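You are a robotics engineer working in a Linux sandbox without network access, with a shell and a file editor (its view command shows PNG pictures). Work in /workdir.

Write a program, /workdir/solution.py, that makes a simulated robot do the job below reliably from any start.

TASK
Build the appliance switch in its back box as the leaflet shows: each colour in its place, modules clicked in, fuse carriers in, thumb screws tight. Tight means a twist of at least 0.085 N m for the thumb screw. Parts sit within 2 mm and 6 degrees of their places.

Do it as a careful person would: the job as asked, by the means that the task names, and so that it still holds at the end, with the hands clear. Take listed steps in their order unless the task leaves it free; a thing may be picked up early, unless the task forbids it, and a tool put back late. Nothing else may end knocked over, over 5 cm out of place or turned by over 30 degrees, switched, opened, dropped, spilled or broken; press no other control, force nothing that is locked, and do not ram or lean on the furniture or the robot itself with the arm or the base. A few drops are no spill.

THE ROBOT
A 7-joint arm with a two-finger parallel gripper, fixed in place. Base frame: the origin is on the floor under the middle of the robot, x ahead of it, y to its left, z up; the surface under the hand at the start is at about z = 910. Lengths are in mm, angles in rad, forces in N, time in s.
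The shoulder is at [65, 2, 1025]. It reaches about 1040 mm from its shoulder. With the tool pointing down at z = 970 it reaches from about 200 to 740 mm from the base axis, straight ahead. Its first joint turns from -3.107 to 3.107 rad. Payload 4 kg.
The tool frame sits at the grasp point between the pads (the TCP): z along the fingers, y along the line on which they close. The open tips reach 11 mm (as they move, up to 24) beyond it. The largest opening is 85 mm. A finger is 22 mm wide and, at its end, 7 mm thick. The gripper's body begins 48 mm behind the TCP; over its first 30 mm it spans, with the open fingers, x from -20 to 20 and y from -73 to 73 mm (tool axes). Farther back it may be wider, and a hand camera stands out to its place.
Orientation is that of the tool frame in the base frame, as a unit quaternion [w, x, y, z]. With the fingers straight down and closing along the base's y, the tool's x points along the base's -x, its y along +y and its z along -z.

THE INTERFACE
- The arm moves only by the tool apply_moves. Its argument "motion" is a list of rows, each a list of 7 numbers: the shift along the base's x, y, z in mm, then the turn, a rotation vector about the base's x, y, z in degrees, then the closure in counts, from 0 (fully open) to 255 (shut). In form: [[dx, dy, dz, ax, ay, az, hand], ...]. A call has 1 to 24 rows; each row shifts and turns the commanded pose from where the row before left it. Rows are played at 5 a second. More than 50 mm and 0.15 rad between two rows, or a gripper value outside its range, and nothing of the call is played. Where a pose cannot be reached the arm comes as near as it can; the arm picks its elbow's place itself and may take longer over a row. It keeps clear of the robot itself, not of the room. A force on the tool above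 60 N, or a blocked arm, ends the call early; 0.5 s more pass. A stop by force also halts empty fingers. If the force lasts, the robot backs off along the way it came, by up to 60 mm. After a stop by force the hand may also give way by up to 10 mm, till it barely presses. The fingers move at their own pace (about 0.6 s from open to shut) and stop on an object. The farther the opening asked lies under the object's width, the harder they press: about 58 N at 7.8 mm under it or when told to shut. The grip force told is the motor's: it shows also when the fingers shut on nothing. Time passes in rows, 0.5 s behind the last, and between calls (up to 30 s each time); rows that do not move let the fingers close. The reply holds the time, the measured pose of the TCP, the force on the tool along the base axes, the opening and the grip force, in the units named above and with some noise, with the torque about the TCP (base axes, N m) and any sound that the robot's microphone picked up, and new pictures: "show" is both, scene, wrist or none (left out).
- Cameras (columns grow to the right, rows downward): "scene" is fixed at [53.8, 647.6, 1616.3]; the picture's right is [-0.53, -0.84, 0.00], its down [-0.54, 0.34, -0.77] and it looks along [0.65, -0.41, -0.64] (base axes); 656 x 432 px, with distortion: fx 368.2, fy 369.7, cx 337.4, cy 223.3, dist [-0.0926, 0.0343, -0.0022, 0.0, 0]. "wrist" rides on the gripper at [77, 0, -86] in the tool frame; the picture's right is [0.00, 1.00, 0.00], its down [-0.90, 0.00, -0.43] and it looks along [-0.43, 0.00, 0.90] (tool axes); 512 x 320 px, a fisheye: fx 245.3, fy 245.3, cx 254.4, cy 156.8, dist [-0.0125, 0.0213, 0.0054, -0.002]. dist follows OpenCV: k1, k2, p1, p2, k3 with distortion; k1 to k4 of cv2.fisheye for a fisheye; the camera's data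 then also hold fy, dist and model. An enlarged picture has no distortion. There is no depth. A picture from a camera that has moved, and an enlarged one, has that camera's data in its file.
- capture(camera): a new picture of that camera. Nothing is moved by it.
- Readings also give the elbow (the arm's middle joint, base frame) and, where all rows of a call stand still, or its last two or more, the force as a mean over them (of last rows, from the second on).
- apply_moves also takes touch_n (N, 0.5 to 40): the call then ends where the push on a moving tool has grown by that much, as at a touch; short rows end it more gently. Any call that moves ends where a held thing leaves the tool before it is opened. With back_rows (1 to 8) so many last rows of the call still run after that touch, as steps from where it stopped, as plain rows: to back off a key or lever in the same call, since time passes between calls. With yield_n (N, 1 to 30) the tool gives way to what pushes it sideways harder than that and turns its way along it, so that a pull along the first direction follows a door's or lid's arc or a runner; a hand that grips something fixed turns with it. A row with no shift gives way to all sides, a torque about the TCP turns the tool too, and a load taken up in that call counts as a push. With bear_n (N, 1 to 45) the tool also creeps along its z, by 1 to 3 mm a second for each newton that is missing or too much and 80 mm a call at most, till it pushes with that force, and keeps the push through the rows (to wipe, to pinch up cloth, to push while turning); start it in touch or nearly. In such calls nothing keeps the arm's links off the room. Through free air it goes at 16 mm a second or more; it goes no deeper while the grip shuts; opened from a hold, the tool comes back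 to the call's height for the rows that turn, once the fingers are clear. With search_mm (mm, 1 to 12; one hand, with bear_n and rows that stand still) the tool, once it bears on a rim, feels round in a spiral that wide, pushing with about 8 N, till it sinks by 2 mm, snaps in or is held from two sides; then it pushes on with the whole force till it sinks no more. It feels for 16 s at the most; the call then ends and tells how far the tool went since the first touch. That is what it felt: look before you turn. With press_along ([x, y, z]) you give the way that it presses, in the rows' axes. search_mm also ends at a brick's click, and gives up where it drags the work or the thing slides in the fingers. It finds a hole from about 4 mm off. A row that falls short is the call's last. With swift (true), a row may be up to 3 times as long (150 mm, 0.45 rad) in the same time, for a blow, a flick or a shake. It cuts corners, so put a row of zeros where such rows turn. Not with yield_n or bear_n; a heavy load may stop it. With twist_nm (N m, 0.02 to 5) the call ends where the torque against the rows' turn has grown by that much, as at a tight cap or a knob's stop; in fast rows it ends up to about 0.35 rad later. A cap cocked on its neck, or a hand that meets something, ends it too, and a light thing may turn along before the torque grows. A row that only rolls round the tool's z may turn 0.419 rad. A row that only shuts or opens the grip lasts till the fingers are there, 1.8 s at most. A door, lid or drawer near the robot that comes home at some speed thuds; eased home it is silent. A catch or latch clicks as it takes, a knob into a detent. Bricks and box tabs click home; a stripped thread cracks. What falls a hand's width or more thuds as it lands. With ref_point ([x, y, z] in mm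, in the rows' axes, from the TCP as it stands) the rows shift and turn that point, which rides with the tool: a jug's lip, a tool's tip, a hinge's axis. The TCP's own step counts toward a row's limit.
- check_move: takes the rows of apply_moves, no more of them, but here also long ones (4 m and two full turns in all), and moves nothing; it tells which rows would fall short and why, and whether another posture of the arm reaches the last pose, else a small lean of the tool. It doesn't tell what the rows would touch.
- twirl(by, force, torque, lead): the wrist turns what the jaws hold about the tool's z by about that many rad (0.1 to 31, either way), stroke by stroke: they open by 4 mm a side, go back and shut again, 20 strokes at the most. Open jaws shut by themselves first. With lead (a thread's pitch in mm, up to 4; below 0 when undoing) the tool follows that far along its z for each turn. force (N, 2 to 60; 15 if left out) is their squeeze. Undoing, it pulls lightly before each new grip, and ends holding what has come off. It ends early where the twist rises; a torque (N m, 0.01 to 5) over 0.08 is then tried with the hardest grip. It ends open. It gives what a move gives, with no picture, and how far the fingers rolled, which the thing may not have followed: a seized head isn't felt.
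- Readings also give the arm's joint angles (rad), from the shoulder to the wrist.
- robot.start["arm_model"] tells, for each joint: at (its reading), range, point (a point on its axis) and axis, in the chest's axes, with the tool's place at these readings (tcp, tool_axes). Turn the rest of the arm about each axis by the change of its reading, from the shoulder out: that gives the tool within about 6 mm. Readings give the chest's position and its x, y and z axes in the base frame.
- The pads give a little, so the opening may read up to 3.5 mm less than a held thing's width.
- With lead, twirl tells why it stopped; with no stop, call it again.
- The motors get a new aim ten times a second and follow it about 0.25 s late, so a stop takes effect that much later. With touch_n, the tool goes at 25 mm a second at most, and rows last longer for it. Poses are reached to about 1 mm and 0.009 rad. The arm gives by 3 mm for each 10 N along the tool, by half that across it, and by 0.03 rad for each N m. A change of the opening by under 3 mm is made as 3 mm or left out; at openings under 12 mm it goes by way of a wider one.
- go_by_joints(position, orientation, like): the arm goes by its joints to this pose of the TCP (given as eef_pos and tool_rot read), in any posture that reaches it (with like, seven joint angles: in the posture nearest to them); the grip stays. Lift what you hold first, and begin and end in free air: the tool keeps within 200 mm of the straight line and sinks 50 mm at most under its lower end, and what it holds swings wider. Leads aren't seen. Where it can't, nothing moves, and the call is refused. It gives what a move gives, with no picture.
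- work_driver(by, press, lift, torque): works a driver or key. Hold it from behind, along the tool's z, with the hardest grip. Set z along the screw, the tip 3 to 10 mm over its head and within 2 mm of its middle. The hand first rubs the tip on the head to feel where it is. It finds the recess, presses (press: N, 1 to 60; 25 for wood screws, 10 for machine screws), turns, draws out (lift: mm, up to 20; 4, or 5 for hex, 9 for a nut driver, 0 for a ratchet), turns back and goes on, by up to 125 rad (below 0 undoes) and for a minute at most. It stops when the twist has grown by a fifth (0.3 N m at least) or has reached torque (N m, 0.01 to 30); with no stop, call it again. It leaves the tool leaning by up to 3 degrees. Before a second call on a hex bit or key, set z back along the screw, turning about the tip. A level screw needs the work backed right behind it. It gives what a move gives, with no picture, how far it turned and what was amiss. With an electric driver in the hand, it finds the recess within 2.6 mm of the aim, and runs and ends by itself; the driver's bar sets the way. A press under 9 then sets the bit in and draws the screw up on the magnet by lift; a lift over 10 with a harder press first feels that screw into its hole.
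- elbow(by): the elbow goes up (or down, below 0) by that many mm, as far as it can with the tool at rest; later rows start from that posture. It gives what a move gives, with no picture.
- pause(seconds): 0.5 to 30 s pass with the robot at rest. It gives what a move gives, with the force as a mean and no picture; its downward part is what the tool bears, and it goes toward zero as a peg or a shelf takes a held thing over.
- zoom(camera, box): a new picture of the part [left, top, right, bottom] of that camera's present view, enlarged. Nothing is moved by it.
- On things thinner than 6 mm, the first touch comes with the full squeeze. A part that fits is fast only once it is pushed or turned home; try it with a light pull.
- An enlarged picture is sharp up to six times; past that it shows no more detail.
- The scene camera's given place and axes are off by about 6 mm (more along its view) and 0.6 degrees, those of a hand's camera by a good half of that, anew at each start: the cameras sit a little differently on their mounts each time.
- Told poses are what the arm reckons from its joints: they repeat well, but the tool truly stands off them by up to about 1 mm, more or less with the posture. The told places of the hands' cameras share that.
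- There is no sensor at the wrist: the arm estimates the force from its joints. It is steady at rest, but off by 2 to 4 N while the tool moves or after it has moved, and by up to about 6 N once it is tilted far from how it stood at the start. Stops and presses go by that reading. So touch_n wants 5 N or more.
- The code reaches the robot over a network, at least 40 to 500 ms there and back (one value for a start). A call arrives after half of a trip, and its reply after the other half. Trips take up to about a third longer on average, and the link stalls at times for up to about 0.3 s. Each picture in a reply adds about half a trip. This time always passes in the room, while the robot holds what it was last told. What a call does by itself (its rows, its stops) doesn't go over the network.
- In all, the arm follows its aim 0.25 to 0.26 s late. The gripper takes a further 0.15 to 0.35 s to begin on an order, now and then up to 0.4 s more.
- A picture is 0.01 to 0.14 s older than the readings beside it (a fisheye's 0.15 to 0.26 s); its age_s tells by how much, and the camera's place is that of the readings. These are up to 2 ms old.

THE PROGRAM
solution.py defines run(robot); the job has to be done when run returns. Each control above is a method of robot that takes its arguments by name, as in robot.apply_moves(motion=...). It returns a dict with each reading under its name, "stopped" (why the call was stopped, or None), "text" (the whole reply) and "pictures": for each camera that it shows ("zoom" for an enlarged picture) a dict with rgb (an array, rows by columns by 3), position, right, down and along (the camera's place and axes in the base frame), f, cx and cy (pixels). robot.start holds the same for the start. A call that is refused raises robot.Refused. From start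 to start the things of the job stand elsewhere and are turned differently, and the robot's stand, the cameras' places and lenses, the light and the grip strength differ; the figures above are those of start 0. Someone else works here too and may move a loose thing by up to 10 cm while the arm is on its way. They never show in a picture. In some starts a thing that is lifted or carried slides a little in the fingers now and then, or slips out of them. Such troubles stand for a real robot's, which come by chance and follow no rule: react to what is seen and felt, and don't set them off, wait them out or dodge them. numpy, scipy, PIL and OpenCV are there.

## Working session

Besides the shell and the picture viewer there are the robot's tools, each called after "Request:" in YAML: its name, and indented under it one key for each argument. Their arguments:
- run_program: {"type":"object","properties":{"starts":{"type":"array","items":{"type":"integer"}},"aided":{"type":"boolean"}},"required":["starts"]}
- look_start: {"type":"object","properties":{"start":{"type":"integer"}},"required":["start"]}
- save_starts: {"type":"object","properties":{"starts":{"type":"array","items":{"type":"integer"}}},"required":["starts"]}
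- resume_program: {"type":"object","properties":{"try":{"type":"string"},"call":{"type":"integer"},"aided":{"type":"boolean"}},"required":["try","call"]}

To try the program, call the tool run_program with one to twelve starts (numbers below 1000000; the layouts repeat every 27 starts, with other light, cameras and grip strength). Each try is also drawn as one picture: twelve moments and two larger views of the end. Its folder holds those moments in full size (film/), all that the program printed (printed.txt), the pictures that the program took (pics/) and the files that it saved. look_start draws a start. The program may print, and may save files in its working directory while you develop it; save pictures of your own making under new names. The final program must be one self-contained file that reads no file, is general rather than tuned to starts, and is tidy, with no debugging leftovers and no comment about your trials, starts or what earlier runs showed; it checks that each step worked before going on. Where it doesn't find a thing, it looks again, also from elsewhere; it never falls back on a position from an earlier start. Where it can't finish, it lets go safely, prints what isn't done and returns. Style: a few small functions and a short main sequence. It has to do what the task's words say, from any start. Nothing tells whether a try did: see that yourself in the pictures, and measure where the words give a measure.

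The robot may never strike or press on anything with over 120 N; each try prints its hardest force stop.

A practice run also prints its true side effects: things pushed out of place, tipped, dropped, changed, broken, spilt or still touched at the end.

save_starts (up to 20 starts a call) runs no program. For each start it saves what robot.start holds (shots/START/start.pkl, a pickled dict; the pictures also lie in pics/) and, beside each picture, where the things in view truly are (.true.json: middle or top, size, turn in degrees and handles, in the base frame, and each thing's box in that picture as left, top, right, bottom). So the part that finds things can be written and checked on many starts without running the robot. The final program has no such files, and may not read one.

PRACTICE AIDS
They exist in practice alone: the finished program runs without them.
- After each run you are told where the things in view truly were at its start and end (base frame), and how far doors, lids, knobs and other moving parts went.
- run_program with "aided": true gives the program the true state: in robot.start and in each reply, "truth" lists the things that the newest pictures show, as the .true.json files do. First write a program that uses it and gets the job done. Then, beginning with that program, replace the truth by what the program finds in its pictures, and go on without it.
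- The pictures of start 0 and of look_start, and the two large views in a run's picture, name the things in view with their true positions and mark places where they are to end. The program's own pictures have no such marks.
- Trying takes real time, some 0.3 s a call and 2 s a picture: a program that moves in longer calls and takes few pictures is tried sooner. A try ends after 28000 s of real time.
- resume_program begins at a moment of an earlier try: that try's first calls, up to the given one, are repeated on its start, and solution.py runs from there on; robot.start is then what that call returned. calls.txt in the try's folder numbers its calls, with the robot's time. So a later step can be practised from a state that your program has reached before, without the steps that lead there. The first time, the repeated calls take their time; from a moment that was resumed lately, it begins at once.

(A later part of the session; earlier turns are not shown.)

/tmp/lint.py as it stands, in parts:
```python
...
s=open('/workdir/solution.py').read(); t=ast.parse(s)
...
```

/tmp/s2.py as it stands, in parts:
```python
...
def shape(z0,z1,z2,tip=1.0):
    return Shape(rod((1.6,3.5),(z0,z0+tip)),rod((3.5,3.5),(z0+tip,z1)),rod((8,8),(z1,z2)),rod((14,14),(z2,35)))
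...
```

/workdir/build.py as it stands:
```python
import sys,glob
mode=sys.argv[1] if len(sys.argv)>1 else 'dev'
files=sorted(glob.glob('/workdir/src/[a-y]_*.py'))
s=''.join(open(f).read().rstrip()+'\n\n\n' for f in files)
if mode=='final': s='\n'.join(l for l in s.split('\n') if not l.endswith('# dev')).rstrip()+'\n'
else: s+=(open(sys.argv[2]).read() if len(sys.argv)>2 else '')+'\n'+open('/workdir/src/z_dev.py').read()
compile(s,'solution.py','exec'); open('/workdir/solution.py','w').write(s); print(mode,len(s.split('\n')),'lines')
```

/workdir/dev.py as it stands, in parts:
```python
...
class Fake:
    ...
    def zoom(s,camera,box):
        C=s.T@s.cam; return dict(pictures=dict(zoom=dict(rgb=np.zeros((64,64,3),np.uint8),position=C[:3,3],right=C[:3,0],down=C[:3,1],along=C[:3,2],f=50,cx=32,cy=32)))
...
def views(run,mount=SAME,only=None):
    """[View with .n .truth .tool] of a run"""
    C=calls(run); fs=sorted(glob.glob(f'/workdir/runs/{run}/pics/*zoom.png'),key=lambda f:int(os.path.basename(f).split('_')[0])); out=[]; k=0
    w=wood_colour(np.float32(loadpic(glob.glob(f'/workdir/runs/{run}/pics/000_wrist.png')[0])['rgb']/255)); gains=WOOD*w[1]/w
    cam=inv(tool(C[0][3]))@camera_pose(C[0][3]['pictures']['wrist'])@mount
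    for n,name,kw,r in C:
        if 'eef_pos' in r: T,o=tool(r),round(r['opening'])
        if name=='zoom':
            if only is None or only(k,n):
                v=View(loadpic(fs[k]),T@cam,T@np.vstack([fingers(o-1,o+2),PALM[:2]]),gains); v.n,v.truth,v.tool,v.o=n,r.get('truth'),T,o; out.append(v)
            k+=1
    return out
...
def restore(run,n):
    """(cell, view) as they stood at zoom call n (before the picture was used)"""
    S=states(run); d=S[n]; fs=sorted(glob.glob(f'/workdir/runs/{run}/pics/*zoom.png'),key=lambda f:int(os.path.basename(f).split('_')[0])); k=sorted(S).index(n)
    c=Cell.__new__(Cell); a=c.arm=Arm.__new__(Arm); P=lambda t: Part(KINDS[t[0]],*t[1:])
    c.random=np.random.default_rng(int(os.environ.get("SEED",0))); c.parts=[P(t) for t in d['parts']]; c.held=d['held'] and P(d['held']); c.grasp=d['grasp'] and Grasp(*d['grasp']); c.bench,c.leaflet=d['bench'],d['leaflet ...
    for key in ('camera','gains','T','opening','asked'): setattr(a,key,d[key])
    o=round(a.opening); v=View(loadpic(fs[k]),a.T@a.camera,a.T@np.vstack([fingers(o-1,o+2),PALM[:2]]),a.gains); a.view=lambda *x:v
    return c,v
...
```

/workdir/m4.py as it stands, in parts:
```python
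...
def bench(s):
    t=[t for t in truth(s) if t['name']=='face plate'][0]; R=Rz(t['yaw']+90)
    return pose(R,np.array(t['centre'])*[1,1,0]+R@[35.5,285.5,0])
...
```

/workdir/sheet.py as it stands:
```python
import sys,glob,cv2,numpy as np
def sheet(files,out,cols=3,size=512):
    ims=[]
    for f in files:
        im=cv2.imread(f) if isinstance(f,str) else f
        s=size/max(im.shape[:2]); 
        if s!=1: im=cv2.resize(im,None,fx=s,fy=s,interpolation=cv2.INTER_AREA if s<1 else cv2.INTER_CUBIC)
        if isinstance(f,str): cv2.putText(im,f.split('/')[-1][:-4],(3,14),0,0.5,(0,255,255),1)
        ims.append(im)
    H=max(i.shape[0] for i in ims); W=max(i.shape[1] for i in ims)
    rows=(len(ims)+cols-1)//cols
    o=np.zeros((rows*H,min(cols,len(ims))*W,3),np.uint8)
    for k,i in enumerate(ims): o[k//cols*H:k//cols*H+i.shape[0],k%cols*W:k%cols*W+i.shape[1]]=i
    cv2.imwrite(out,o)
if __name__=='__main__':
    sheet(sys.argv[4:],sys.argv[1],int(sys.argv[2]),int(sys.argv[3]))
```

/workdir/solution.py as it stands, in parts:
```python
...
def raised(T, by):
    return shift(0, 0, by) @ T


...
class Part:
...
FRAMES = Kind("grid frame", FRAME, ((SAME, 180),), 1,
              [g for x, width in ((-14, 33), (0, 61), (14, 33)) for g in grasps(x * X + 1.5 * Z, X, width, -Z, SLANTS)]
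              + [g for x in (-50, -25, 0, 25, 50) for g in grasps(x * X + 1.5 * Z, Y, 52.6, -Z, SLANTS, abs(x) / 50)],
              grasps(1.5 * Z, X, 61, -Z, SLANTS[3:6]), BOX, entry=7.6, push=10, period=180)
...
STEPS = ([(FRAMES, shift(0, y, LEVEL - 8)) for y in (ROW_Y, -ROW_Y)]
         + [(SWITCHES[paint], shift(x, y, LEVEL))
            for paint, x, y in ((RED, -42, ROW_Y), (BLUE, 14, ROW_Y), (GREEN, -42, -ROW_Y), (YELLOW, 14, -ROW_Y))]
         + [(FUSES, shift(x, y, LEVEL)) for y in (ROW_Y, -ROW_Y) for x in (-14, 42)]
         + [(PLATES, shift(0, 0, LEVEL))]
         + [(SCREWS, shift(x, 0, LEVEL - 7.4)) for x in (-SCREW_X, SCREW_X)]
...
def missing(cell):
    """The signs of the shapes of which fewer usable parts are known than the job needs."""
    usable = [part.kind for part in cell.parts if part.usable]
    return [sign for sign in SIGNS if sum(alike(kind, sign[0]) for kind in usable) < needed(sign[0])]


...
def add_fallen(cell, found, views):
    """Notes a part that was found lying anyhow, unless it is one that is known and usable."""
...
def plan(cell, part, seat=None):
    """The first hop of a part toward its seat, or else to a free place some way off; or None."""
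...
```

View /workdir/runs/032_start155/film.png

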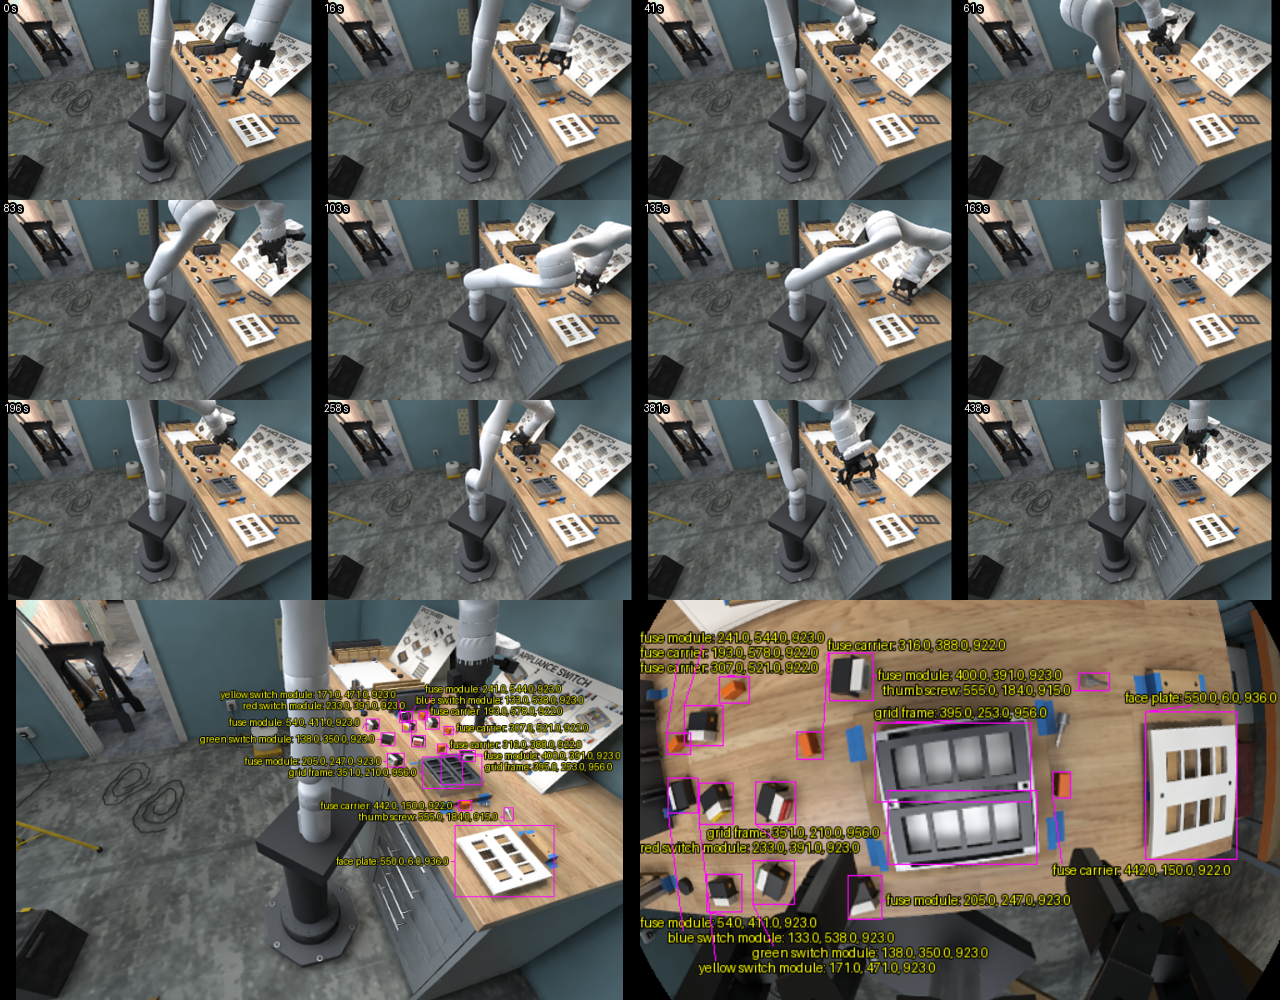

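```bash
cd /workdir; cat > /tmp/t3.py <<'E'
from dev import *
c,v=restore('031_start155',203)
old,dup=[p for p in c.loose if p.kind is FRAMES]
c.parts.remove(dup)
for faults in (0,3):
    old.faults=faults
    add_fallen(c,Part(FRAMES,dup.T,fallen=True),[v])
    fr=[p for p in c.loose if p.kind is FRAMES]
    print(faults,len(fr),fr[0] is old,fr[0].faults,fr[0].fallen,bool(plan(c,fr[0],c.bench@STEPS[1][1])),[s[0].name for s in missing(c)])
# a frame lying on the seated one is a new find
seated=[p for p in c.parts if p.seated and p.kind is FRAMES][0]
n=len(c.parts); add_fallen(c,Part(FRAMES,raised(seated.T,7),fallen=True),[]); print(len(c.parts)-n)
E
./rx /tmp/t3.py; python3 build.py final && python3 /tmp/lint.py; awk 'length>120' solution.py | wc -l; grep -n "dev\b\|log(\|open(\|truth" solution.py; diff solution.py old/solution_030.py; cp solution.py old/solution_033.py; rm -rf old/src_033; cp -r src old/src_033; md5sum solution.py
```

```text
0 1 True 0 False True ['thumb screw']
3 1 False 0 True True ['thumb screw']
1
final 1731 lines
unused def run
[]
0
335:        then = np.log(cv2.warpPerspective(before.rgb, warp, self.size.tolist(), borderMode=cv2.BORDER_REPLICATE) + 0.04)
336:        now, near = np.log(self.rgb + 0.04), np.ones((5, 5))
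641,644d640
<     @property
<     def usable(self):
<         return self.seated or self.faults < 3
< 
987c983
<     usable = [part.kind for part in cell.parts if part.usable]
---
>     usable = [part.kind for part in cell.parts if part.seated or part.faults < 3]
1070,1078d1065
< def add_fallen(cell, found, views):
<     """Notes a part that was found lying anyhow, unless it is one that is known and usable."""
<     same = [part for part in cell.parts if alike(part.kind, found.kind) and gap(part.cuboids, found.cuboids) < -5]
<     if not any(part.usable for part in same):
<         cell.parts = [part for part in cell.parts if part not in same] + [found]
<         for view in views:
<             identify(view, found, covers_for(cell, found))
< 
< 
1093c1080,1082
<         add_fallen(cell, Part(kind, T, fallen=True), views[1:])
---
>         cell.parts.append(Part(kind, T, fallen=True))
>         for side_view in views[1:]:
>             identify(side_view, cell.parts[-1], covers_for(cell, cell.parts[-1]))
1345,1346c1334,1335
<     arm.feel(backed(tool, -4) if beneath(cell, part) else tool, 7)  # on a frame, a shank may lie low
<     if apart(arm.T, tool)[0] < (9 if part.kind is SCREWS else 3):
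---
>     left = arm.feel(backed(tool, -4) if beneath(cell, part) else tool, 7)  # on a frame, a shank may lie low
>     if left < (9 if part.kind is SCREWS else 3):
2dd428d2711313c88f16aecceeb09948  solution.py
```

Request:
run_program:
  starts: [162,168,169,170,179,182,183,185,186,187,188,200]

```text
start 162: the program ran to its end; ended at 1461 s after 500 calls; force stops 0; side effects: none; picture: runs/033_start162/film.png
truly, at the start (base frame, mm): grid frame middle [455.0, -44.0, 914.0], turned 7.0 degrees; grid frame middle [606.0, 0.0, 914.0], turned -119.0 degrees; fuse carrier middle [507.0, 324.0, 922.0], turned -101.0 degrees; fuse carrier middle [562.0, 427.0, 922.0], turned -71.0 degrees; fuse carrier middle [498.0, 414.0, 922.0], turned 50.0 degrees; fuse carrier middle [604.0, 470.0, 922.0], turned 12.0 degrees; face plate middle [443.0, -185.0, 936.0], turned -90.0 degrees; red switch module middle [395.0, 443.0, 923.0], turned -43.0 degrees; fuse module middle [360.0, 71.0, 923.0], turned -37.0 degrees; blue switch module middle [596.0, 355.0, 923.0], turned 116.0 degrees; fuse module middle [564.0, 233.0, 923.0], turned -36.0 degrees; green switch module middle [464.0, 480.0, 923.0], turned 85.0 degrees; fuse module middle [588.0, 121.0, 923.0], turned -173.0 degrees; yellow switch module middle [407.0, 345.0, 923.0], turned -31.0 degrees; fuse module middle [442.0, 240.0, 923.0], turned 148.0 degrees; thumb screw middle [490.0, -75.0, 917.0], turned -83.0 degrees
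truly, at the end (base frame, mm): fuse carrier middle [510.0, 114.0, 974.0], turned -90.0 degrees; fuse carrier middle [448.0, 113.0, 974.0], turned -90.0 degrees; fuse carrier middle [510.0, 58.0, 974.0], turned -90.0 degrees; fuse carrier middle [448.0, 58.0, 974.0], turned 90.0 degrees; face plate middle [478.0, 100.0, 964.0], turned -90.0 degrees; red switch module middle [510.0, 142.0, 958.0], turned -90.0 degrees; fuse module middle [510.0, 58.0, 956.0], turned -90.0 degrees; blue switch module middle [510.0, 86.0, 958.0], turned -90.0 degrees; fuse module middle [448.0, 58.0, 956.0], turned -90.0 degrees; green switch module middle [448.0, 142.0, 958.0], turned -90.0 degrees; fuse module middle [510.0, 114.0, 956.0], turned -90.0 degrees; yellow switch module middle [448.0, 86.0, 958.0], turned -90.0 degrees; fuse module middle [448.0, 114.0, 956.0], turned -90.0 degrees; thumb screw middle [478.0, 160.0, 970.0], turned 73.0 degrees; thumb screw middle [478.0, 39.0, 970.0], turned -88.0 degrees; leaflet middle [788.0, 59.0, 1043.0], turned -90.0 degrees

start 168: the program ran to its end; ended at 1409 s after 518 calls; force stops 0; side effects: none; picture: runs/033_start168/film.png
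truly, at the start (base frame, mm): grid frame middle [516.0, -240.0, 914.0], turned 29.0 degrees; grid frame middle [729.0, -161.0, 914.0], turned -104.0 degrees; fuse carrier middle [461.0, -123.0, 922.0], turned -5.0 degrees; fuse carrier middle [523.0, 69.0, 922.0], turned 151.0 degrees; fuse carrier middle [519.0, 120.0, 922.0], turned 11.0 degrees; fuse carrier middle [784.0, 222.0, 922.0], turned -19.0 degrees; face plate middle [543.0, -335.0, 936.0], turned -90.0 degrees; red switch module middle [662.0, 298.0, 923.0], turned 93.0 degrees; fuse module middle [456.0, -26.0, 923.0], turned -59.0 degrees; blue switch module middle [664.0, 199.0, 923.0], turned -19.0 degrees; fuse module middle [644.0, 122.0, 923.0], turned 48.0 degrees; green switch module middle [555.0, 301.0, 923.0], turned -18.0 degrees; fuse module middle [728.0, -44.0, 923.0], turned 62.0 degrees; yellow switch module middle [731.0, 63.0, 923.0], turned -102.0 degrees; fuse module middle [552.0, 197.0, 923.0], turned -90.0 degrees; thumb screw middle [720.0, -293.0, 917.0], turned -35.0 degrees
truly, at the end (base frame, mm): fuse carrier middle [548.0, -92.0, 974.0], turned 90.0 degrees; fuse carrier middle [610.0, -36.0, 974.0], turned -89.0 degrees; fuse carrier middle [609.0, -92.0, 974.0], turned -90.0 degrees; fuse carrier middle [548.0, -36.0, 974.0], turned -90.0 degrees; face plate middle [578.0, -50.0, 964.0], turned -90.0 degrees; red switch module middle [610.0, -8.0, 958.0], turned -90.0 degrees; fuse module middle [609.0, -92.0, 956.0], turned -90.0 degrees; blue switch module middle [609.0, -64.0, 958.0], turned -90.0 degrees; fuse module middle [548.0, -36.0, 956.0], turned -90.0 degrees; green switch module middle [548.0, -8.0, 958.0], turned -90.0 degrees; fuse module middle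 [610.0, -36.0, 956.0], turned -90.0 degrees; yellow switch module middle [548.0, -64.0, 958.0], turned -90.0 degrees; fuse module middle [548.0, -92.0, 956.0], turned -90.0 degrees; thumb screw middle [578.0, -111.0, 970.0], turned -141.0 degrees; thumb screw middle [578.0, 10.0, 970.0], turned 82.0 degrees; leaflet middle [914.0, -78.0, 1043.0], turned -92.0 degrees

start 169: the program ran to its end; ended at 1497 s after 556 calls; force stops 0; side effects: none; picture: runs/033_start169/film.png
truly, at the start (base frame, mm): grid frame middle [439.0, 76.0, 914.0], turned 12.0 degrees; grid frame middle [612.0, -38.0, 914.0], turned 87.0 degrees; fuse carrier middle [385.0, 406.0, 922.0], turned 152.0 degrees; fuse carrier middle [409.0, 549.0, 922.0], turned -59.0 degrees; fuse carrier middle [274.0, 287.0, 922.0], turned 45.0 degrees; fuse carrier middle [465.0, 446.0, 922.0], turned -50.0 degrees; face plate middle [343.0, -35.0, 936.0], turned -90.0 degrees; red switch module middle [286.0, 611.0, 923.0], turned -9.0 degrees; fuse module middle [523.0, 175.0, 923.0], turned 83.0 degrees; blue switch module middle [320.0, 380.0, 923.0], turned -109.0 degrees; fuse module middle [404.0, 610.0, 923.0], turned -155.0 degrees; green switch module middle [325.0, 489.0, 923.0], turned -116.0 degrees; fuse module middle [528.0, 466.0, 923.0], turned -43.0 degrees; yellow switch module middle [508.0, 251.0, 923.0], turned 130.0 degrees; fuse module middle [536.0, 539.0, 923.0], turned 115.0 degrees; thumb screw middle [630.0, 50.0, 917.0], turned -84.0 degrees
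truly, at the end (base frame, mm): fuse carrier middle [410.0, 263.0, 974.0], turned 90.0 degrees; fuse carrier middle [348.0, 264.0, 974.0], turned -90.0 degrees; fuse carrier middle [348.0, 208.0, 974.0], turned 90.0 degrees; fuse carrier middle [409.0, 208.0, 974.0], turned -90.0 degrees; face plate middle [378.0, 250.0, 964.0], turned -90.0 degrees; red switch module middle [410.0, 292.0, 958.0], turned -90.0 degrees; fuse module middle [410.0, 264.0, 956.0], turned -90.0 degrees; blue switch module middle [410.0, 236.0, 958.0], turned -90.0 degrees; fuse module middle [348.0, 208.0, 956.0], turned -90.0 degrees; green switch module middle [348.0, 292.0, 958.0], turned -90.0 degrees; fuse module middle [410.0, 208.0, 956.0], turned -90.0 degrees; yellow switch module middle [348.0, 236.0, 958.0], turned -90.0 degrees; fuse module middle [348.0, 264.0, 956.0], turned -90.0 degrees; thumb screw middle [378.0, 189.0, 970.0], turned 48.0 degrees; thumb screw middle [378.0, 310.0, 970.0], turned -58.0 degrees; leaflet middle [692.0, 391.0, 1043.0], turned -91.0 degrees
Trying again, as the thumb screw could not be gripped.
Trying again, as the thumb screw is not where it was.

start 170: the program ran to its end; ended at 1533 s after 586 calls; force stops 0; side effects: none; picture: runs/033_start170/film.png
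truly, at the start (base frame, mm): grid frame middle [541.0, -165.0, 914.0], turned -22.0 degrees; grid frame middle [713.0, -136.0, 914.0], turned -8.0 degrees; fuse carrier middle [753.0, -55.0, 922.0], turned 9.0 degrees; fuse carrier middle [505.0, 309.0, 922.0], turned -2.0 degrees; fuse carrier middle [682.0, 191.0, 922.0], turned -72.0 degrees; fuse carrier middle [605.0, 154.0, 922.0], turned 101.0 degrees; face plate middle [543.0, -285.0, 936.0], turned -90.0 degrees; red switch module middle [740.0, 30.0, 923.0], turned 106.0 degrees; fuse module middle [770.0, 284.0, 923.0], turned 163.0 degrees; blue switch module middle [562.0, 216.0, 923.0], turned 48.0 degrees; fuse module middle [622.0, 316.0, 923.0], turned 154.0 degrees; green switch module middle [636.0, 246.0, 923.0], turned 164.0 degrees; fuse module middle [479.0, 381.0, 923.0], turned -122.0 degrees; yellow switch module middle [478.0, 206.0, 923.0], turned 40.0 degrees; fuse module middle [557.0, 362.0, 923.0], turned 101.0 degrees; thumb screw middle [660.0, -132.0, 922.0], turned 74.0 degrees
truly, at the end (base frame, mm): fuse carrier middle [611.0, -42.0, 974.0], turned 90.0 degrees; fuse carrier middle [548.0, -42.0, 974.0], turned 90.0 degrees; fuse carrier middle [549.0, 14.0, 974.0], turned -90.0 degrees; fuse carrier middle [610.0, 15.0, 974.0], turned 90.0 degrees; face plate middle [578.0, 0.0, 964.0], turned -90.0 degrees; red switch module middle [610.0, 42.0, 958.0], turned -90.0 degrees; fuse module middle [610.0, -42.0, 956.0], turned -90.0 degrees; blue switch module middle [610.0, -14.0, 958.0], turned -90.0 degrees; fuse module middle [610.0, 14.0, 956.0], turned -90.0 degrees; green switch module middle [548.0, 42.0, 958.0], turned -91.0 degrees; fuse module middle [548.0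, -42.0, 956.0], turned -90.0 degrees; yellow switch module middle [548.0, -14.0, 958.0], turned -90.0 degrees; fuse module middle [548.0, 14.0, 956.0], turned -90.0 degrees; thumb screw middle [578.0, 60.0, 970.0], turned -29.0 degrees; thumb screw middle [578.0, -60.0, 970.0], turned 115.0 degrees; leaflet middle [914.0, -39.0, 1043.0], turned -85.0 degrees

start 179: the program ran to its end; ended at 1816 s after 605 calls; force stops 0; side effects: none; picture: runs/033_start179/film.png
truly, at the start (base frame, mm): grid frame middle [279.0, -478.0, 914.0], turned -43.0 degrees; grid frame middle [421.0, -755.0, 914.0], turned 126.0 degrees; fuse carrier middle [369.0, -288.0, 922.0], turned -117.0 degrees; fuse carrier middle [540.0, -440.0, 922.0], turned -16.0 degrees; fuse carrier middle [538.0, -384.0, 922.0], turned -67.0 degrees; fuse carrier middle [606.0, -59.0, 922.0], turned 147.0 degrees; face plate middle [182.0, -585.0, 936.0], turned -135.0 degrees; red switch module middle [426.0, -251.0, 923.0], turned -165.0 degrees; fuse module middle [446.0, -570.0, 923.0], turned 157.0 degrees; blue switch module middle [693.0, -176.0, 923.0], turned -113.0 degrees; fuse module middle [516.0, -308.0, 923.0], turned 137.0 degrees; green switch module middle [641.0, -226.0, 923.0], turned 179.0 degrees; fuse module middle [514.0, -166.0, 923.0], turned 27.0 degrees; yellow switch module middle [686.0, -308.0, 923.0], turned -163.0 degrees; fuse module middle [588.0, -325.0, 923.0], turned 168.0 degrees; thumb screw middle [592.0, -434.0, 917.0], turned 37.0 degrees
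truly, at the end (base frame, mm): fuse carrier middle [397.0, -377.0, 974.0], turned -136.0 degrees; fuse carrier middle [402.0, -460.0, 974.0], turned 45.0 degrees; fuse carrier middle [441.0, -421.0, 974.0], turned 45.0 degrees; fuse carrier middle [357.0, -416.0, 974.0], turned -135.0 degrees; face plate middle [409.0, -409.0, 964.0], turned -135.0 degrees; red switch module middle [461.0, -402.0, 958.0], turned -135.0 degrees; fuse module middle [402.0, -461.0, 956.0], turned -135.0 degrees; blue switch module middle [422.0, -441.0, 958.0], turned -135.0 degrees; fuse module middle [441.0, -422.0, 956.0], turned -135.0 degrees; green switch module middle [417.0, -358.0, 958.0], turned -135.0 degrees; fuse module middle [397.0, -377.0, 956.0], turned -135.0 degrees; yellow switch module middle [377.0, -397.0, 958.0], turned -135.0 degrees; fuse module middle [357.0, -417.0, 956.0], turned -135.0 degrees; thumb screw middle [451.0, -366.0, 970.0], turned 154.0 degrees; thumb screw middle [366.0, -451.0, 970.0], turned 143.0 degrees; leaflet middle [677.0, -592.0, 1043.0], turned -133.0 degrees
Trying again, as the fuse module is not where it was.

start 182: the program ran to its end; ended at 1707 s after 603 calls; force stops 0; side effects: none; picture: runs/033_start182/film.png
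truly, at the start (base frame, mm): grid frame middle [701.0, 173.0, 914.0], turned -152.0 degrees; grid frame middle [573.0, 282.0, 914.0], turned -21.0 degrees; fuse carrier middle [307.0, 521.0, 922.0], turned -121.0 degrees; fuse carrier middle [442.0, 150.0, 922.0], turned 126.0 degrees; fuse carrier middle [193.0, 578.0, 922.0], turned -113.0 degrees; fuse carrier middle [316.0, 388.0, 922.0], turned 143.0 degrees; face plate middle [550.0, 6.0, 936.0], turned -45.0 degrees; red switch module middle [233.0, 391.0, 923.0], turned 101.0 degrees; fuse module middle [54.0, 411.0, 923.0], turned 45.0 degrees; blue switch module middle [133.0, 538.0, 923.0], turned -41.0 degrees; fuse module middle [400.0, 391.0, 923.0], turned 123.0 degrees; green switch module middle [138.0, 350.0, 923.0], turned -82.0 degrees; fuse module middle [241.0, 544.0, 923.0], turned 32.0 degrees; yellow switch module middle [171.0, 471.0, 923.0], turned 65.0 degrees; fuse module middle [205.0, 247.0, 923.0], turned 58.0 degrees; thumb screw middle [596.0, 239.0, 919.0], turned -68.0 degrees
truly, at the end (base frame, mm): fuse carrier middle [342.0, 220.0, 974.0], turned -45.0 degrees; fuse carrier middle [385.0, 265.0, 974.0], turned 135.0 degrees; fuse carrier middle [381.0, 181.0, 974.0], turned -45.0 degrees; fuse carrier middle [425.0, 225.0, 974.0], turned 135.0 degrees; face plate middle [374.0, 232.0, 964.0], turned -45.0 degrees; red switch module middle [366.0, 284.0, 958.0], turned -45.0 degrees; fuse module middle [381.0, 180.0, 956.0], turned -45.0 degrees; blue switch module middle [406.0, 245.0, 958.0], turned -45.0 degrees; fuse module middle [386.0, 264.0, 956.0], turned -45.0 degrees; green switch module middle [322.0, 240.0, 958.0], turned -45.0 degrees; fuse module middle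 [342.0, 220.0, 956.0], turned -45.0 degrees; yellow switch module middle [361.0, 200.0, 958.0], turned -45.0 degrees; fuse module middle [426.0, 225.0, 956.0], turned -45.0 degrees; thumb screw middle [416.0, 189.0, 970.0], turned -115.0 degrees; thumb screw middle [331.0, 275.0, 970.0], turned 105.0 degrees; leaflet middle [551.0, 538.0, 1043.0], turned -45.0 degrees
Trying again, as the move was stopped: stopped in row 4: the held thing left the tool; the commanded pose is now the measured one.
Trying again, as the red switch is not where it was.
Trying again, as the thumb screw slipped out of the fingers.

start 183: the program ran to its end; ended at 1562 s after 609 calls; force stops 0; side effects: none; picture: runs/033_start183/film.png
truly, at the start (base frame, mm): grid frame middle [502.0, -121.0, 914.0], turned -49.0 degrees; grid frame middle [719.0, -121.0, 914.0], turned 105.0 degrees; fuse carrier middle [695.0, 217.0, 922.0], turned 153.0 degrees; fuse carrier middle [625.0, -115.0, 922.0], turned -75.0 degrees; fuse carrier middle [759.0, 31.0, 922.0], turned -12.0 degrees; fuse carrier middle [472.0, 275.0, 922.0], turned -156.0 degrees; face plate middle [543.0, -235.0, 936.0], turned -90.0 degrees; red switch module middle [654.0, 352.0, 923.0], turned 22.0 degrees; fuse module middle [455.0, 63.0, 923.0], turned -76.0 degrees; blue switch module middle [556.0, 401.0, 923.0], turned 105.0 degrees; fuse module middle [602.0, 182.0, 923.0], turned 7.0 degrees; green switch module middle [456.0, 138.0, 923.0], turned -63.0 degrees; fuse module middle [537.0, 270.0, 923.0], turned -141.0 degrees; yellow switch module middle [759.0, 153.0, 923.0], turned -89.0 degrees; fuse module middle [713.0, 92.0, 923.0], turned 14.0 degrees; thumb screw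 middle [456.0, -8.0, 917.0], turned -9.0 degrees
truly, at the end (base frame, mm): fuse carrier middle [547.0, 63.0, 974.0], turned 90.0 degrees; fuse carrier middle [610.0, 8.0, 974.0], turned -90.0 degrees; fuse carrier middle [609.0, 64.0, 974.0], turned -90.0 degrees; fuse carrier middle [548.0, 8.0, 974.0], turned -90.0 degrees; face plate middle [578.0, 50.0, 964.0], turned -90.0 degrees; red switch module middle [608.0, 92.0, 958.0], turned -90.0 degrees; fuse module middle [610.0, 8.0, 956.0], turned -89.0 degrees; blue switch module middle [610.0, 36.0, 958.0], turned -90.0 degrees; fuse module middle [548.0, 64.0, 956.0], turned -90.0 degrees; green switch module middle [547.0, 92.0, 958.0], turned -90.0 degrees; fuse module middle [548.0, 8.0, 956.0], turned -90.0 degrees; yellow switch module middle [548.0, 36.0, 958.0], turned -90.0 degrees; fuse module middle [610.0, 64.0, 956.0], turned -90.0 degrees; thumb screw middle [578.0, 110.0, 970.0], turned 100.0 degrees; thumb screw middle [578.0, -11.0, 970.0], turned -149.0 degrees; leaflet middle [918.0, 45.0, 1043.0], turned -93.0 degrees
Trying again, as the thumb screw could not be gripped.
Trying again, as the thumb screw could not be gripped.
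Trying again, as the thumb screw lay where it could not be gripped.

start 185: the program ran to its end; ended at 1582 s after 629 calls; force stops 0; side effects: none; picture: runs/033_start185/film.png
truly, at the start (base frame, mm): grid frame middle [462.0, -80.0, 914.0], turned -5.0 degrees; grid frame middle [635.0, -82.0, 914.0], turned 10.0 degrees; fuse carrier middle [486.0, 489.0, 922.0], turned 78.0 degrees; fuse carrier middle [422.0, -9.0, 922.0], turned 134.0 degrees; fuse carrier middle [500.0, 320.0, 922.0], turned -11.0 degrees; fuse carrier middle [683.0, 339.0, 922.0], turned -23.0 degrees; face plate middle [493.0, -235.0, 936.0], turned -90.0 degrees; red switch module middle [431.0, 251.0, 923.0], turned 7.0 degrees; fuse module middle [507.0, 256.0, 923.0], turned -136.0 degrees; blue switch module middle [695.0, 15.0, 923.0], turned -15.0 degrees; fuse module middle [650.0, 124.0, 923.0], turned -105.0 degrees; green switch module middle [592.0, 380.0, 923.0], turned -20.0 degrees; fuse module middle [609.0, 295.0, 923.0], turned 145.0 degrees; yellow switch module middle [553.0, 188.0, 923.0], turned 174.0 degrees; fuse module middle [464.0, 417.0, 923.0], turned -57.0 degrees; thumb screw middle [694.0, -58.0, 924.0], turned 25.0 degrees
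truly, at the end (base frame, mm): fuse carrier middle [498.0, 8.0, 974.0], turned 90.0 degrees; fuse carrier middle [559.0, 63.0, 974.0], turned 90.0 degrees; fuse carrier middle [561.0, 8.0, 974.0], turned -90.0 degrees; fuse carrier middle [498.0, 63.0, 974.0], turned -90.0 degrees; face plate middle [529.0, 50.0, 964.0], turned -90.0 degrees; red switch module middle [560.0, 92.0, 958.0], turned -90.0 degrees; fuse module middle [560.0, 8.0, 956.0], turned 90.0 degrees; blue switch module middle [560.0, 36.0, 958.0], turned -90.0 degrees; fuse module middle [560.0, 64.0, 956.0], turned -90.0 degrees; green switch module middle [498.0, 92.0, 958.0], turned -90.0 degrees; fuse module middle [498.0, 64.0, 956.0], turned -90.0 degrees; yellow switch module middle [498.0, 36.0, 958.0], turned -90.0 degrees; fuse module middle [498.0, 8.0, 956.0], turned -90.0 degrees; thumb screw middle [528.0, -11.0, 970.0], turned -135.0 degrees; thumb screw middle [528.0, 110.0, 970.0], turned -3.0 degrees; leaflet middle [838.0, 136.0, 1043.0], turned -89.0 degrees
Trying again, as the move was stopped: stopped in row 19: the held thing left the tool; the commanded pose is now the measured one.
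Trying again, as the fuse module could not be gripped.
Trying again, as the fuse module is not where it was.
Trying again, as the move was stopped: stopped in row 17: the held thing left the tool; the commanded pose is now the measured one.

start 186: the program ran to its end; ended at 1509 s after 549 calls; force stops 0; side effects: none; picture: runs/033_start186/film.png
truly, at the start (base frame, mm): grid frame middle [488.0, 22.0, 914.0], turned 2.0 degrees; grid frame middle [642.0, 22.0, 914.0], turned -4.0 degrees; fuse carrier middle [421.0, 226.0, 922.0], turned -111.0 degrees; fuse carrier middle [582.0, 463.0, 922.0], turned -166.0 degrees; fuse carrier middle [592.0, 306.0, 922.0], turned 91.0 degrees; fuse carrier middle [402.0, 165.0, 922.0], turned 14.0 degrees; face plate middle [493.0, -135.0, 936.0], turned -90.0 degrees; red switch module middle [640.0, 142.0, 923.0], turned 88.0 degrees; fuse module middle [521.0, 290.0, 923.0], turned 153.0 degrees; blue switch module middle [544.0, 375.0, 923.0], turned -67.0 degrees; fuse module middle [701.0, 335.0, 923.0], turned 151.0 degrees; green switch module middle [631.0, 367.0, 923.0], turned 28.0 degrees; fuse module middle [714.0, 505.0, 923.0], turned -78.0 degrees; yellow switch module middle [694.0, 188.0, 923.0], turned -6.0 degrees; fuse module middle [443.0, 316.0, 923.0], turned -130.0 degrees; thumb screw middle [700.0, 88.0, 917.0], turned 65.0 degrees
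truly, at the end (base frame, mm): fuse carrier middle [560.0, 107.0, 974.0], turned -90.0 degrees; fuse carrier middle [498.0, 163.0, 974.0], turned -90.0 degrees; fuse carrier middle [560.0, 163.0, 974.0], turned 90.0 degrees; fuse carrier middle [498.0, 107.0, 974.0], turned -90.0 degrees; face plate middle [528.0, 150.0, 964.0], turned -90.0 degrees; red switch module middle [560.0, 192.0, 958.0], turned -90.0 degrees; fuse module middle [560.0, 164.0, 956.0], turned -90.0 degrees; blue switch module middle [560.0, 136.0, 958.0], turned -91.0 degrees; fuse module middle [498.0, 164.0, 956.0], turned -90.0 degrees; green switch module middle [498.0, 192.0, 958.0], turned -90.0 degrees; fuse module middle [498.0, 108.0, 956.0], turned -90.0 degrees; yellow switch module middle [498.0, 136.0, 958.0], turned -90.0 degrees; fuse module middle [560.0, 108.0, 956.0], turned -90.0 degrees; thumb screw middle [528.0, 210.0, 970.0], turned 97.0 degrees; thumb screw middle [528.0, 89.0, 970.0], turned -11.0 degrees; leaflet middle [852.0, 135.0, 1043.0], turned -88.0 degrees

start 187: the program ran to its end; ended at 1637 s after 653 calls; force stops 0; side effects: none; picture: runs/033_start187/film.png
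truly, at the start (base frame, mm): grid frame middle [455.0, -109.0, 914.0], turned -9.0 degrees; grid frame middle [654.0, -155.0, 914.0], turned 90.0 degrees; fuse carrier middle [371.0, 326.0, 922.0], turned -114.0 degrees; fuse carrier middle [507.0, 222.0, 922.0], turned 175.0 degrees; fuse carrier middle [695.0, 443.0, 922.0], turned 164.0 degrees; fuse carrier middle [495.0, 180.0, 922.0], turned 74.0 degrees; face plate middle [443.0, -235.0, 936.0], turned -90.0 degrees; red switch module middle [652.0, 217.0, 923.0], turned 7.0 degrees; fuse module middle [625.0, 9.0, 923.0], turned -20.0 degrees; blue switch module middle [396.0, 187.0, 923.0], turned -54.0 degrees; fuse module middle [543.0, 326.0, 923.0], turned -70.0 degrees; green switch module middle [571.0, 237.0, 923.0], turned 168.0 degrees; fuse module middle [459.0, 352.0, 923.0], turned -81.0 degrees; yellow switch module middle [360.0, -26.0, 923.0], turned -37.0 degrees; fuse module middle [536.0, 405.0, 923.0], turned -1.0 degrees; thumb screw middle [625.0, -199.0, 922.0], turned -169.0 degrees
truly, at the end (base frame, mm): fuse carrier middle [448.0, 63.0, 974.0], turned -90.0 degrees; fuse carrier middle [510.0, 8.0, 974.0], turned 90.0 degrees; fuse carrier middle [448.0, 8.0, 974.0], turned 90.0 degrees; fuse carrier middle [510.0, 63.0, 974.0], turned 90.0 degrees; face plate middle [479.0, 49.0, 964.0], turned -90.0 degrees; red switch module middle [510.0, 92.0, 958.0], turned -90.0 degrees; fuse module middle [510.0, 64.0, 956.0], turned -90.0 degrees; blue switch module middle [510.0, 36.0, 958.0], turned -90.0 degrees; fuse module middle [510.0, 8.0, 956.0], turned -90.0 degrees; green switch module middle [448.0, 92.0, 958.0], turned -90.0 degrees; fuse module middle [448.0,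 64.0, 956.0], turned -90.0 degrees; yellow switch module middle [448.0, 36.0, 958.0], turned -91.0 degrees; fuse module middle [448.0, 8.0, 956.0], turned -90.0 degrees; thumb screw middle [478.0, 110.0, 970.0], turned -25.0 degrees; thumb screw middle [478.0, -11.0, 970.0], turned -127.0 degrees; leaflet middle [791.0, 178.0, 1043.0], turned -89.0 degrees
Trying again, as the blue switch could not be gripped.
Trying again, as the blue switch is not where it was.

start 188: the program ran to its end; ended at 1581 s after 635 calls; force stops 0; side effects: none; picture: runs/033_start188/film.png
truly, at the start (base frame, mm): grid frame middle [552.0, -188.0, 914.0], turned 173.0 degrees; grid frame middle [801.0, -327.0, 914.0], turned 9.0 degrees; fuse carrier middle [718.0, -159.0, 922.0], turned -98.0 degrees; fuse carrier middle [536.0, 254.0, 922.0], turned -34.0 degrees; fuse carrier middle [694.0, 268.0, 922.0], turned -129.0 degrees; fuse carrier middle [716.0, 103.0, 922.0], turned 131.0 degrees; face plate middle [543.0, -335.0, 936.0], turned -90.0 degrees; red switch module middle [757.0, 227.0, 923.0], turned 14.0 degrees; fuse module middle [607.0, 95.0, 923.0], turned -118.0 degrees; blue switch module middle [708.0, 9.0, 923.0], turned 86.0 degrees; fuse module middle [747.0, -75.0, 923.0], turned -148.0 degrees; green switch module middle [525.0, 70.0, 923.0], turned -84.0 degrees; fuse module middle [483.0, 215.0, 923.0], turned -42.0 degrees; yellow switch module middle [459.0, 43.0, 923.0], turned -13.0 degrees; fuse module middle [618.0, 197.0, 923.0], turned 121.0 degrees; thumb screw middle [665.0, -243.0, 917.0], turned -54.0 degrees
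truly, at the end (base frame, mm): fuse carrier middle [609.0, -36.0, 974.0], turned -90.0 degrees; fuse carrier middle [548.0, -36.0, 974.0], turned 90.0 degrees; fuse carrier middle [548.0, -92.0, 974.0], turned -90.0 degrees; fuse carrier middle [610.0, -92.0, 974.0], turned 90.0 degrees; face plate middle [578.0, -50.0, 964.0], turned -90.0 degrees; red switch module middle [609.0, -8.0, 958.0], turned -90.0 degrees; fuse module middle [610.0, -36.0, 956.0], turned -90.0 degrees; blue switch module middle [609.0, -64.0, 958.0], turned -90.0 degrees; fuse module middle [610.0, -92.0, 956.0], turned -90.0 degrees; green switch module middle [547.0, -8.0, 958.0], turned -90.0 degrees; fuse module middle [548.0, -92.0, 956.0], turned -90.0 degrees; yellow switch module middle [547.0, -64.0, 958.0], turned -90.0 degrees; fuse module middle [548.0, -36.0, 956.0], turned -90.0 degrees; thumb screw middle [578.0, 10.0, 970.0], turned 60.0 degrees; thumb screw middle [578.0, -111.0, 970.0], turned -16.0 degrees; leaflet middle [915.0, 15.0, 1043.0], turned -95.0 degrees
Trying again, as the move was stopped: stopped in row 18: the held thing left the tool; the commanded pose is now the measured one.
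Trying again, as the move was stopped: stopped in row 6: the held thing left the tool; the commanded pose is now the measured one.

start 200: the program ran to its end; ended at 1592 s after 567 calls; force stops 0; side effects: none; picture: runs/033_start200/film.png
truly, at the start (base frame, mm): grid frame middle [539.0, -139.0, 914.0], turned -4.0 degrees; grid frame middle [733.0, -161.0, 914.0], turned 3.0 degrees; fuse carrier middle [751.0, -31.0, 922.0], turned -52.0 degrees; fuse carrier middle [696.0, 176.0, 922.0], turned 108.0 degrees; fuse carrier middle [734.0, 114.0, 922.0], turned -172.0 degrees; fuse carrier middle [614.0, 122.0, 922.0], turned -125.0 degrees; face plate middle [543.0, -285.0, 936.0], turned -90.0 degrees; red switch module middle [721.0, 278.0, 923.0], turned 117.0 degrees; fuse module middle [533.0, 358.0, 923.0], turned 176.0 degrees; blue switch module middle [508.0, 180.0, 923.0], turned -150.0 degrees; fuse module middle [631.0, 182.0, 923.0], turned -13.0 degrees; green switch module middle [627.0, 292.0, 923.0], turned -6.0 degrees; fuse module middle [462.0, 61.0, 923.0], turned -162.0 degrees; yellow switch module middle [741.0, 355.0, 923.0], turned -97.0 degrees; fuse module middle [538.0, 276.0, 923.0], turned 30.0 degrees; thumb screw middle [727.0, -175.0, 919.0], turned 61.0 degrees
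truly, at the end (base frame, mm): fuse carrier middle [610.0, -42.0, 974.0], turned -90.0 degrees; fuse carrier middle [548.0, -42.0, 974.0], turned 90.0 degrees; fuse carrier middle [548.0, 14.0, 974.0], turned -90.0 degrees; fuse carrier middle [609.0, 14.0, 974.0], turned -90.0 degrees; face plate middle [578.0, -1.0, 964.0], turned -90.0 degrees; red switch module middle [609.0, 42.0, 958.0], turned -90.0 degrees; fuse module middle [548.0, -42.0, 956.0], turned -90.0 degrees; blue switch module middle [609.0, -14.0, 958.0], turned -90.0 degrees; fuse module middle [610.0, -42.0, 956.0], turned -90.0 degrees; green switch module middle [548.0, 42.0, 958.0], turned -90.0 degrees; fuse module middle [610.0, 14.0, 956.0], turned -90.0 degrees; yellow switch module middle [548.0, -14.0, 958.0], turned -90.0 degrees; fuse module middle [548.0, 14.0, 956.0], turned -90.0 degrees; thumb screw middle [578.0, 60.0, 970.0], turned -137.0 degrees; thumb screw middle [578.0, -61.0, 970.0], turned -120.0 degrees; leaflet middle [920.0, 63.0, 1043.0], turned -90.0 degrees
```

```bash
cd /workdir; md5sum solution.py old/solution_033.py; ls runs/033_start162 runs/033_start162/film; for d in runs/033_start*; do echo "== $d"; grep -i "twirl" $d/calls.txt | cut -c1-230; done | head -120
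```

```text
2dd428d2711313c88f16aecceeb09948  solution.py
2dd428d2711313c88f16aecceeb09948  old/solution_033.py
runs/033_start162:
calls.txt
film
film.png
pics
printed.txt
solution.py

runs/033_start162/film:
00_0s.png
01_36s.png
02_95s.png
03_139s.png
04_197s.png
05_304s.png
06_427s.png
07_660s.png
08_775s.png
09_944s.png
10_1256s.png
11_1461s.png
== runs/033_start162
378 883.5 s twirl
379 944.2 s twirl
380 1004.5 s twirl
382 1018.5 s twirl
383 1039.2 s twirl
410 1144.8 s twirl
411 1196.5 s twirl
412 1256.2 s twirl
414 1278.5 s twirl
415 1290.5 s twirl
== runs/033_start168
383 832.5 s twirl
384 890.3 s twirl
386 949.1 s twirl
387 970.9 s twirl
388 982.3 s twirl
425 1097.6 s twirl
426 1155.4 s twirl
427 1213.5 s twirl
428 1234.9 s twirl
430 1247.4 s twirl
== runs/033_start169
379 844.8 s twirl
380 903.2 s twirl
381 961.3 s twirl
382 973.5 s twirl
383 984.7 s twirl
465 1181.3 s twirl
466 1242.2 s twirl
467 1303.1 s twirl
469 1317.3 s twirl
470 1328.5 s twirl
== runs/033_start170
443 956.2 s twirl
444 1013.3 s twirl
445 1071.0 s twirl
447 1092.4 s twirl
448 1104.3 s twirl
488 1227.1 s twirl
489 1284.8 s twirl
491 1343.3 s twirl
492 1364.1 s twirl
493 1375.3 s twirl
== runs/033_start179
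469 1174.3 s twirl
470 1232.0 s twirl
471 1289.8 s twirl
473 1312.5 s twirl
474 1324.2 s twirl
501 1430.3 s twirl
502 1488.0 s twirl
503 1546.2 s twirl
504 1567.5 s twirl
505 1579.8 s twirl
== runs/033_start182
452 1076.5 s twirl
453 1134.5 s twirl
455 1193.9 s twirl
456 1205.9 s twirl
457 1217.7 s twirl
485 1327.2 s twirl
486 1385.8 s twirl
487 1444.0 s twirl
488 1456.1 s twirl
489 1467.7 s twirl
== runs/033_start183
397 858.5 s twirl
398 916.2 s twirl
399 973.7 s twirl
401 995.7 s twirl
402 1007.3 s twirl
516 1264.9 s twirl
517 1322.3 s twirl
519 1381.0 s twirl
520 1402.3 s twirl
521 1413.6 s twirl
== runs/033_start185
475 977.6 s twirl
476 1035.8 s twirl
477 1095.5 s twirl
479 1108.5 s twirl
480 1128.7 s twirl
521 1251.1 s twirl
522 1309.4 s twirl
523 1368.4 s twirl
525 1381.2 s twirl
526 1401.2 s twirl
== runs/033_start186
429 962.7 s twirl
430 1021.4 s twirl
431 1079.0 s twirl
432 1100.0 s twirl
434 1112.2 s twirl
461 1208.8 s twirl
462 1267.0 s twirl
463 1326.0 s twirl
464 1337.7 s twirl
465 1357.9 s twirl
== runs/033_start187
490 1013.8 s twirl
491 1074.5 s twirl
492 1133.5 s twirl
494 1147.4 s twirl
495 1167.9 s twirl
545 1298.9 s twirl
546 1358.8 s twirl
547 1418.0 s twirl
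548 1429.9 s twirl
549 1450.0 s twirl
== runs/033_start188
489 1022.6 s twirl
490 1080.0 s twirl
491 1137.3 s twirl
493 1158.8 s twirl
494 1170.1 s twirl
537 1281.1 s twirl
538 1338.5 s twirl
540 1396.9 s twirl
541 1417.7 s twirl
```

```bash
cd /workdir; cat > /tmp/end.py <<'E'
import cv2,glob,os,numpy as np
ims=[]
for d in sorted(glob.glob('/workdir/runs/033_start*')):
    f=sorted(glob.glob(d+'/pics/*zoom.png'),key=lambda f:int(os.path.basename(f).split('_')[0]))[-1]
    im=cv2.imread(f); h,w=im.shape[:2]; im=cv2.resize(im[h//8:7*h//8,w//8:7*w//8],(400,400))
    cv2.putText(im,d[-3:],(5,22),0,.8,(0,255,255),2); ims.append(im)
cv2.imwrite('/workdir/v/end33.png',np.vstack([np.hstack(ims[i:i+4]) for i in range(0,12,4)]))
E
python3 /tmp/end.py; for d in runs/033_start*; do echo "== $d"; cat $d/printed.txt | cut -c1-110; done
```

```text
== runs/033_start162
== runs/033_start168
== runs/033_start169
Trying again, as the thumb screw could not be gripped.
Trying again, as the thumb screw is not where it was.
== runs/033_start170
== runs/033_start179
Trying again, as the fuse module is not where it was.
== runs/033_start182
Trying again, as the move was stopped: stopped in row 4: the held thing left the tool; the commanded pose is n
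Trying again, as the red switch is not where it was.
Trying again, as the thumb screw slipped out of the fingers.
== runs/033_start183
Trying again, as the thumb screw could not be gripped.
Trying again, as the thumb screw could not be gripped.
Trying again, as the thumb screw lay where it could not be gripped.
== runs/033_start185
Trying again, as the move was stopped: stopped in row 19: the held thing left the tool; the commanded pose is 
Trying again, as the fuse module could not be gripped.
Trying again, as the fuse module is not where it was.
Trying again, as the move was stopped: stopped in row 17: the held thing left the tool; the commanded pose is 
== runs/033_start186
== runs/033_start187
Trying again, as the blue switch could not be gripped.
Trying again, as the blue switch is not where it was.
== runs/033_start188
Trying again, as the move was stopped: stopped in row 18: the held thing left the tool; the commanded pose is 
Trying again, as the move was stopped: stopped in row 6: the held thing left the tool; the commanded pose is n
== runs/033_start200
```

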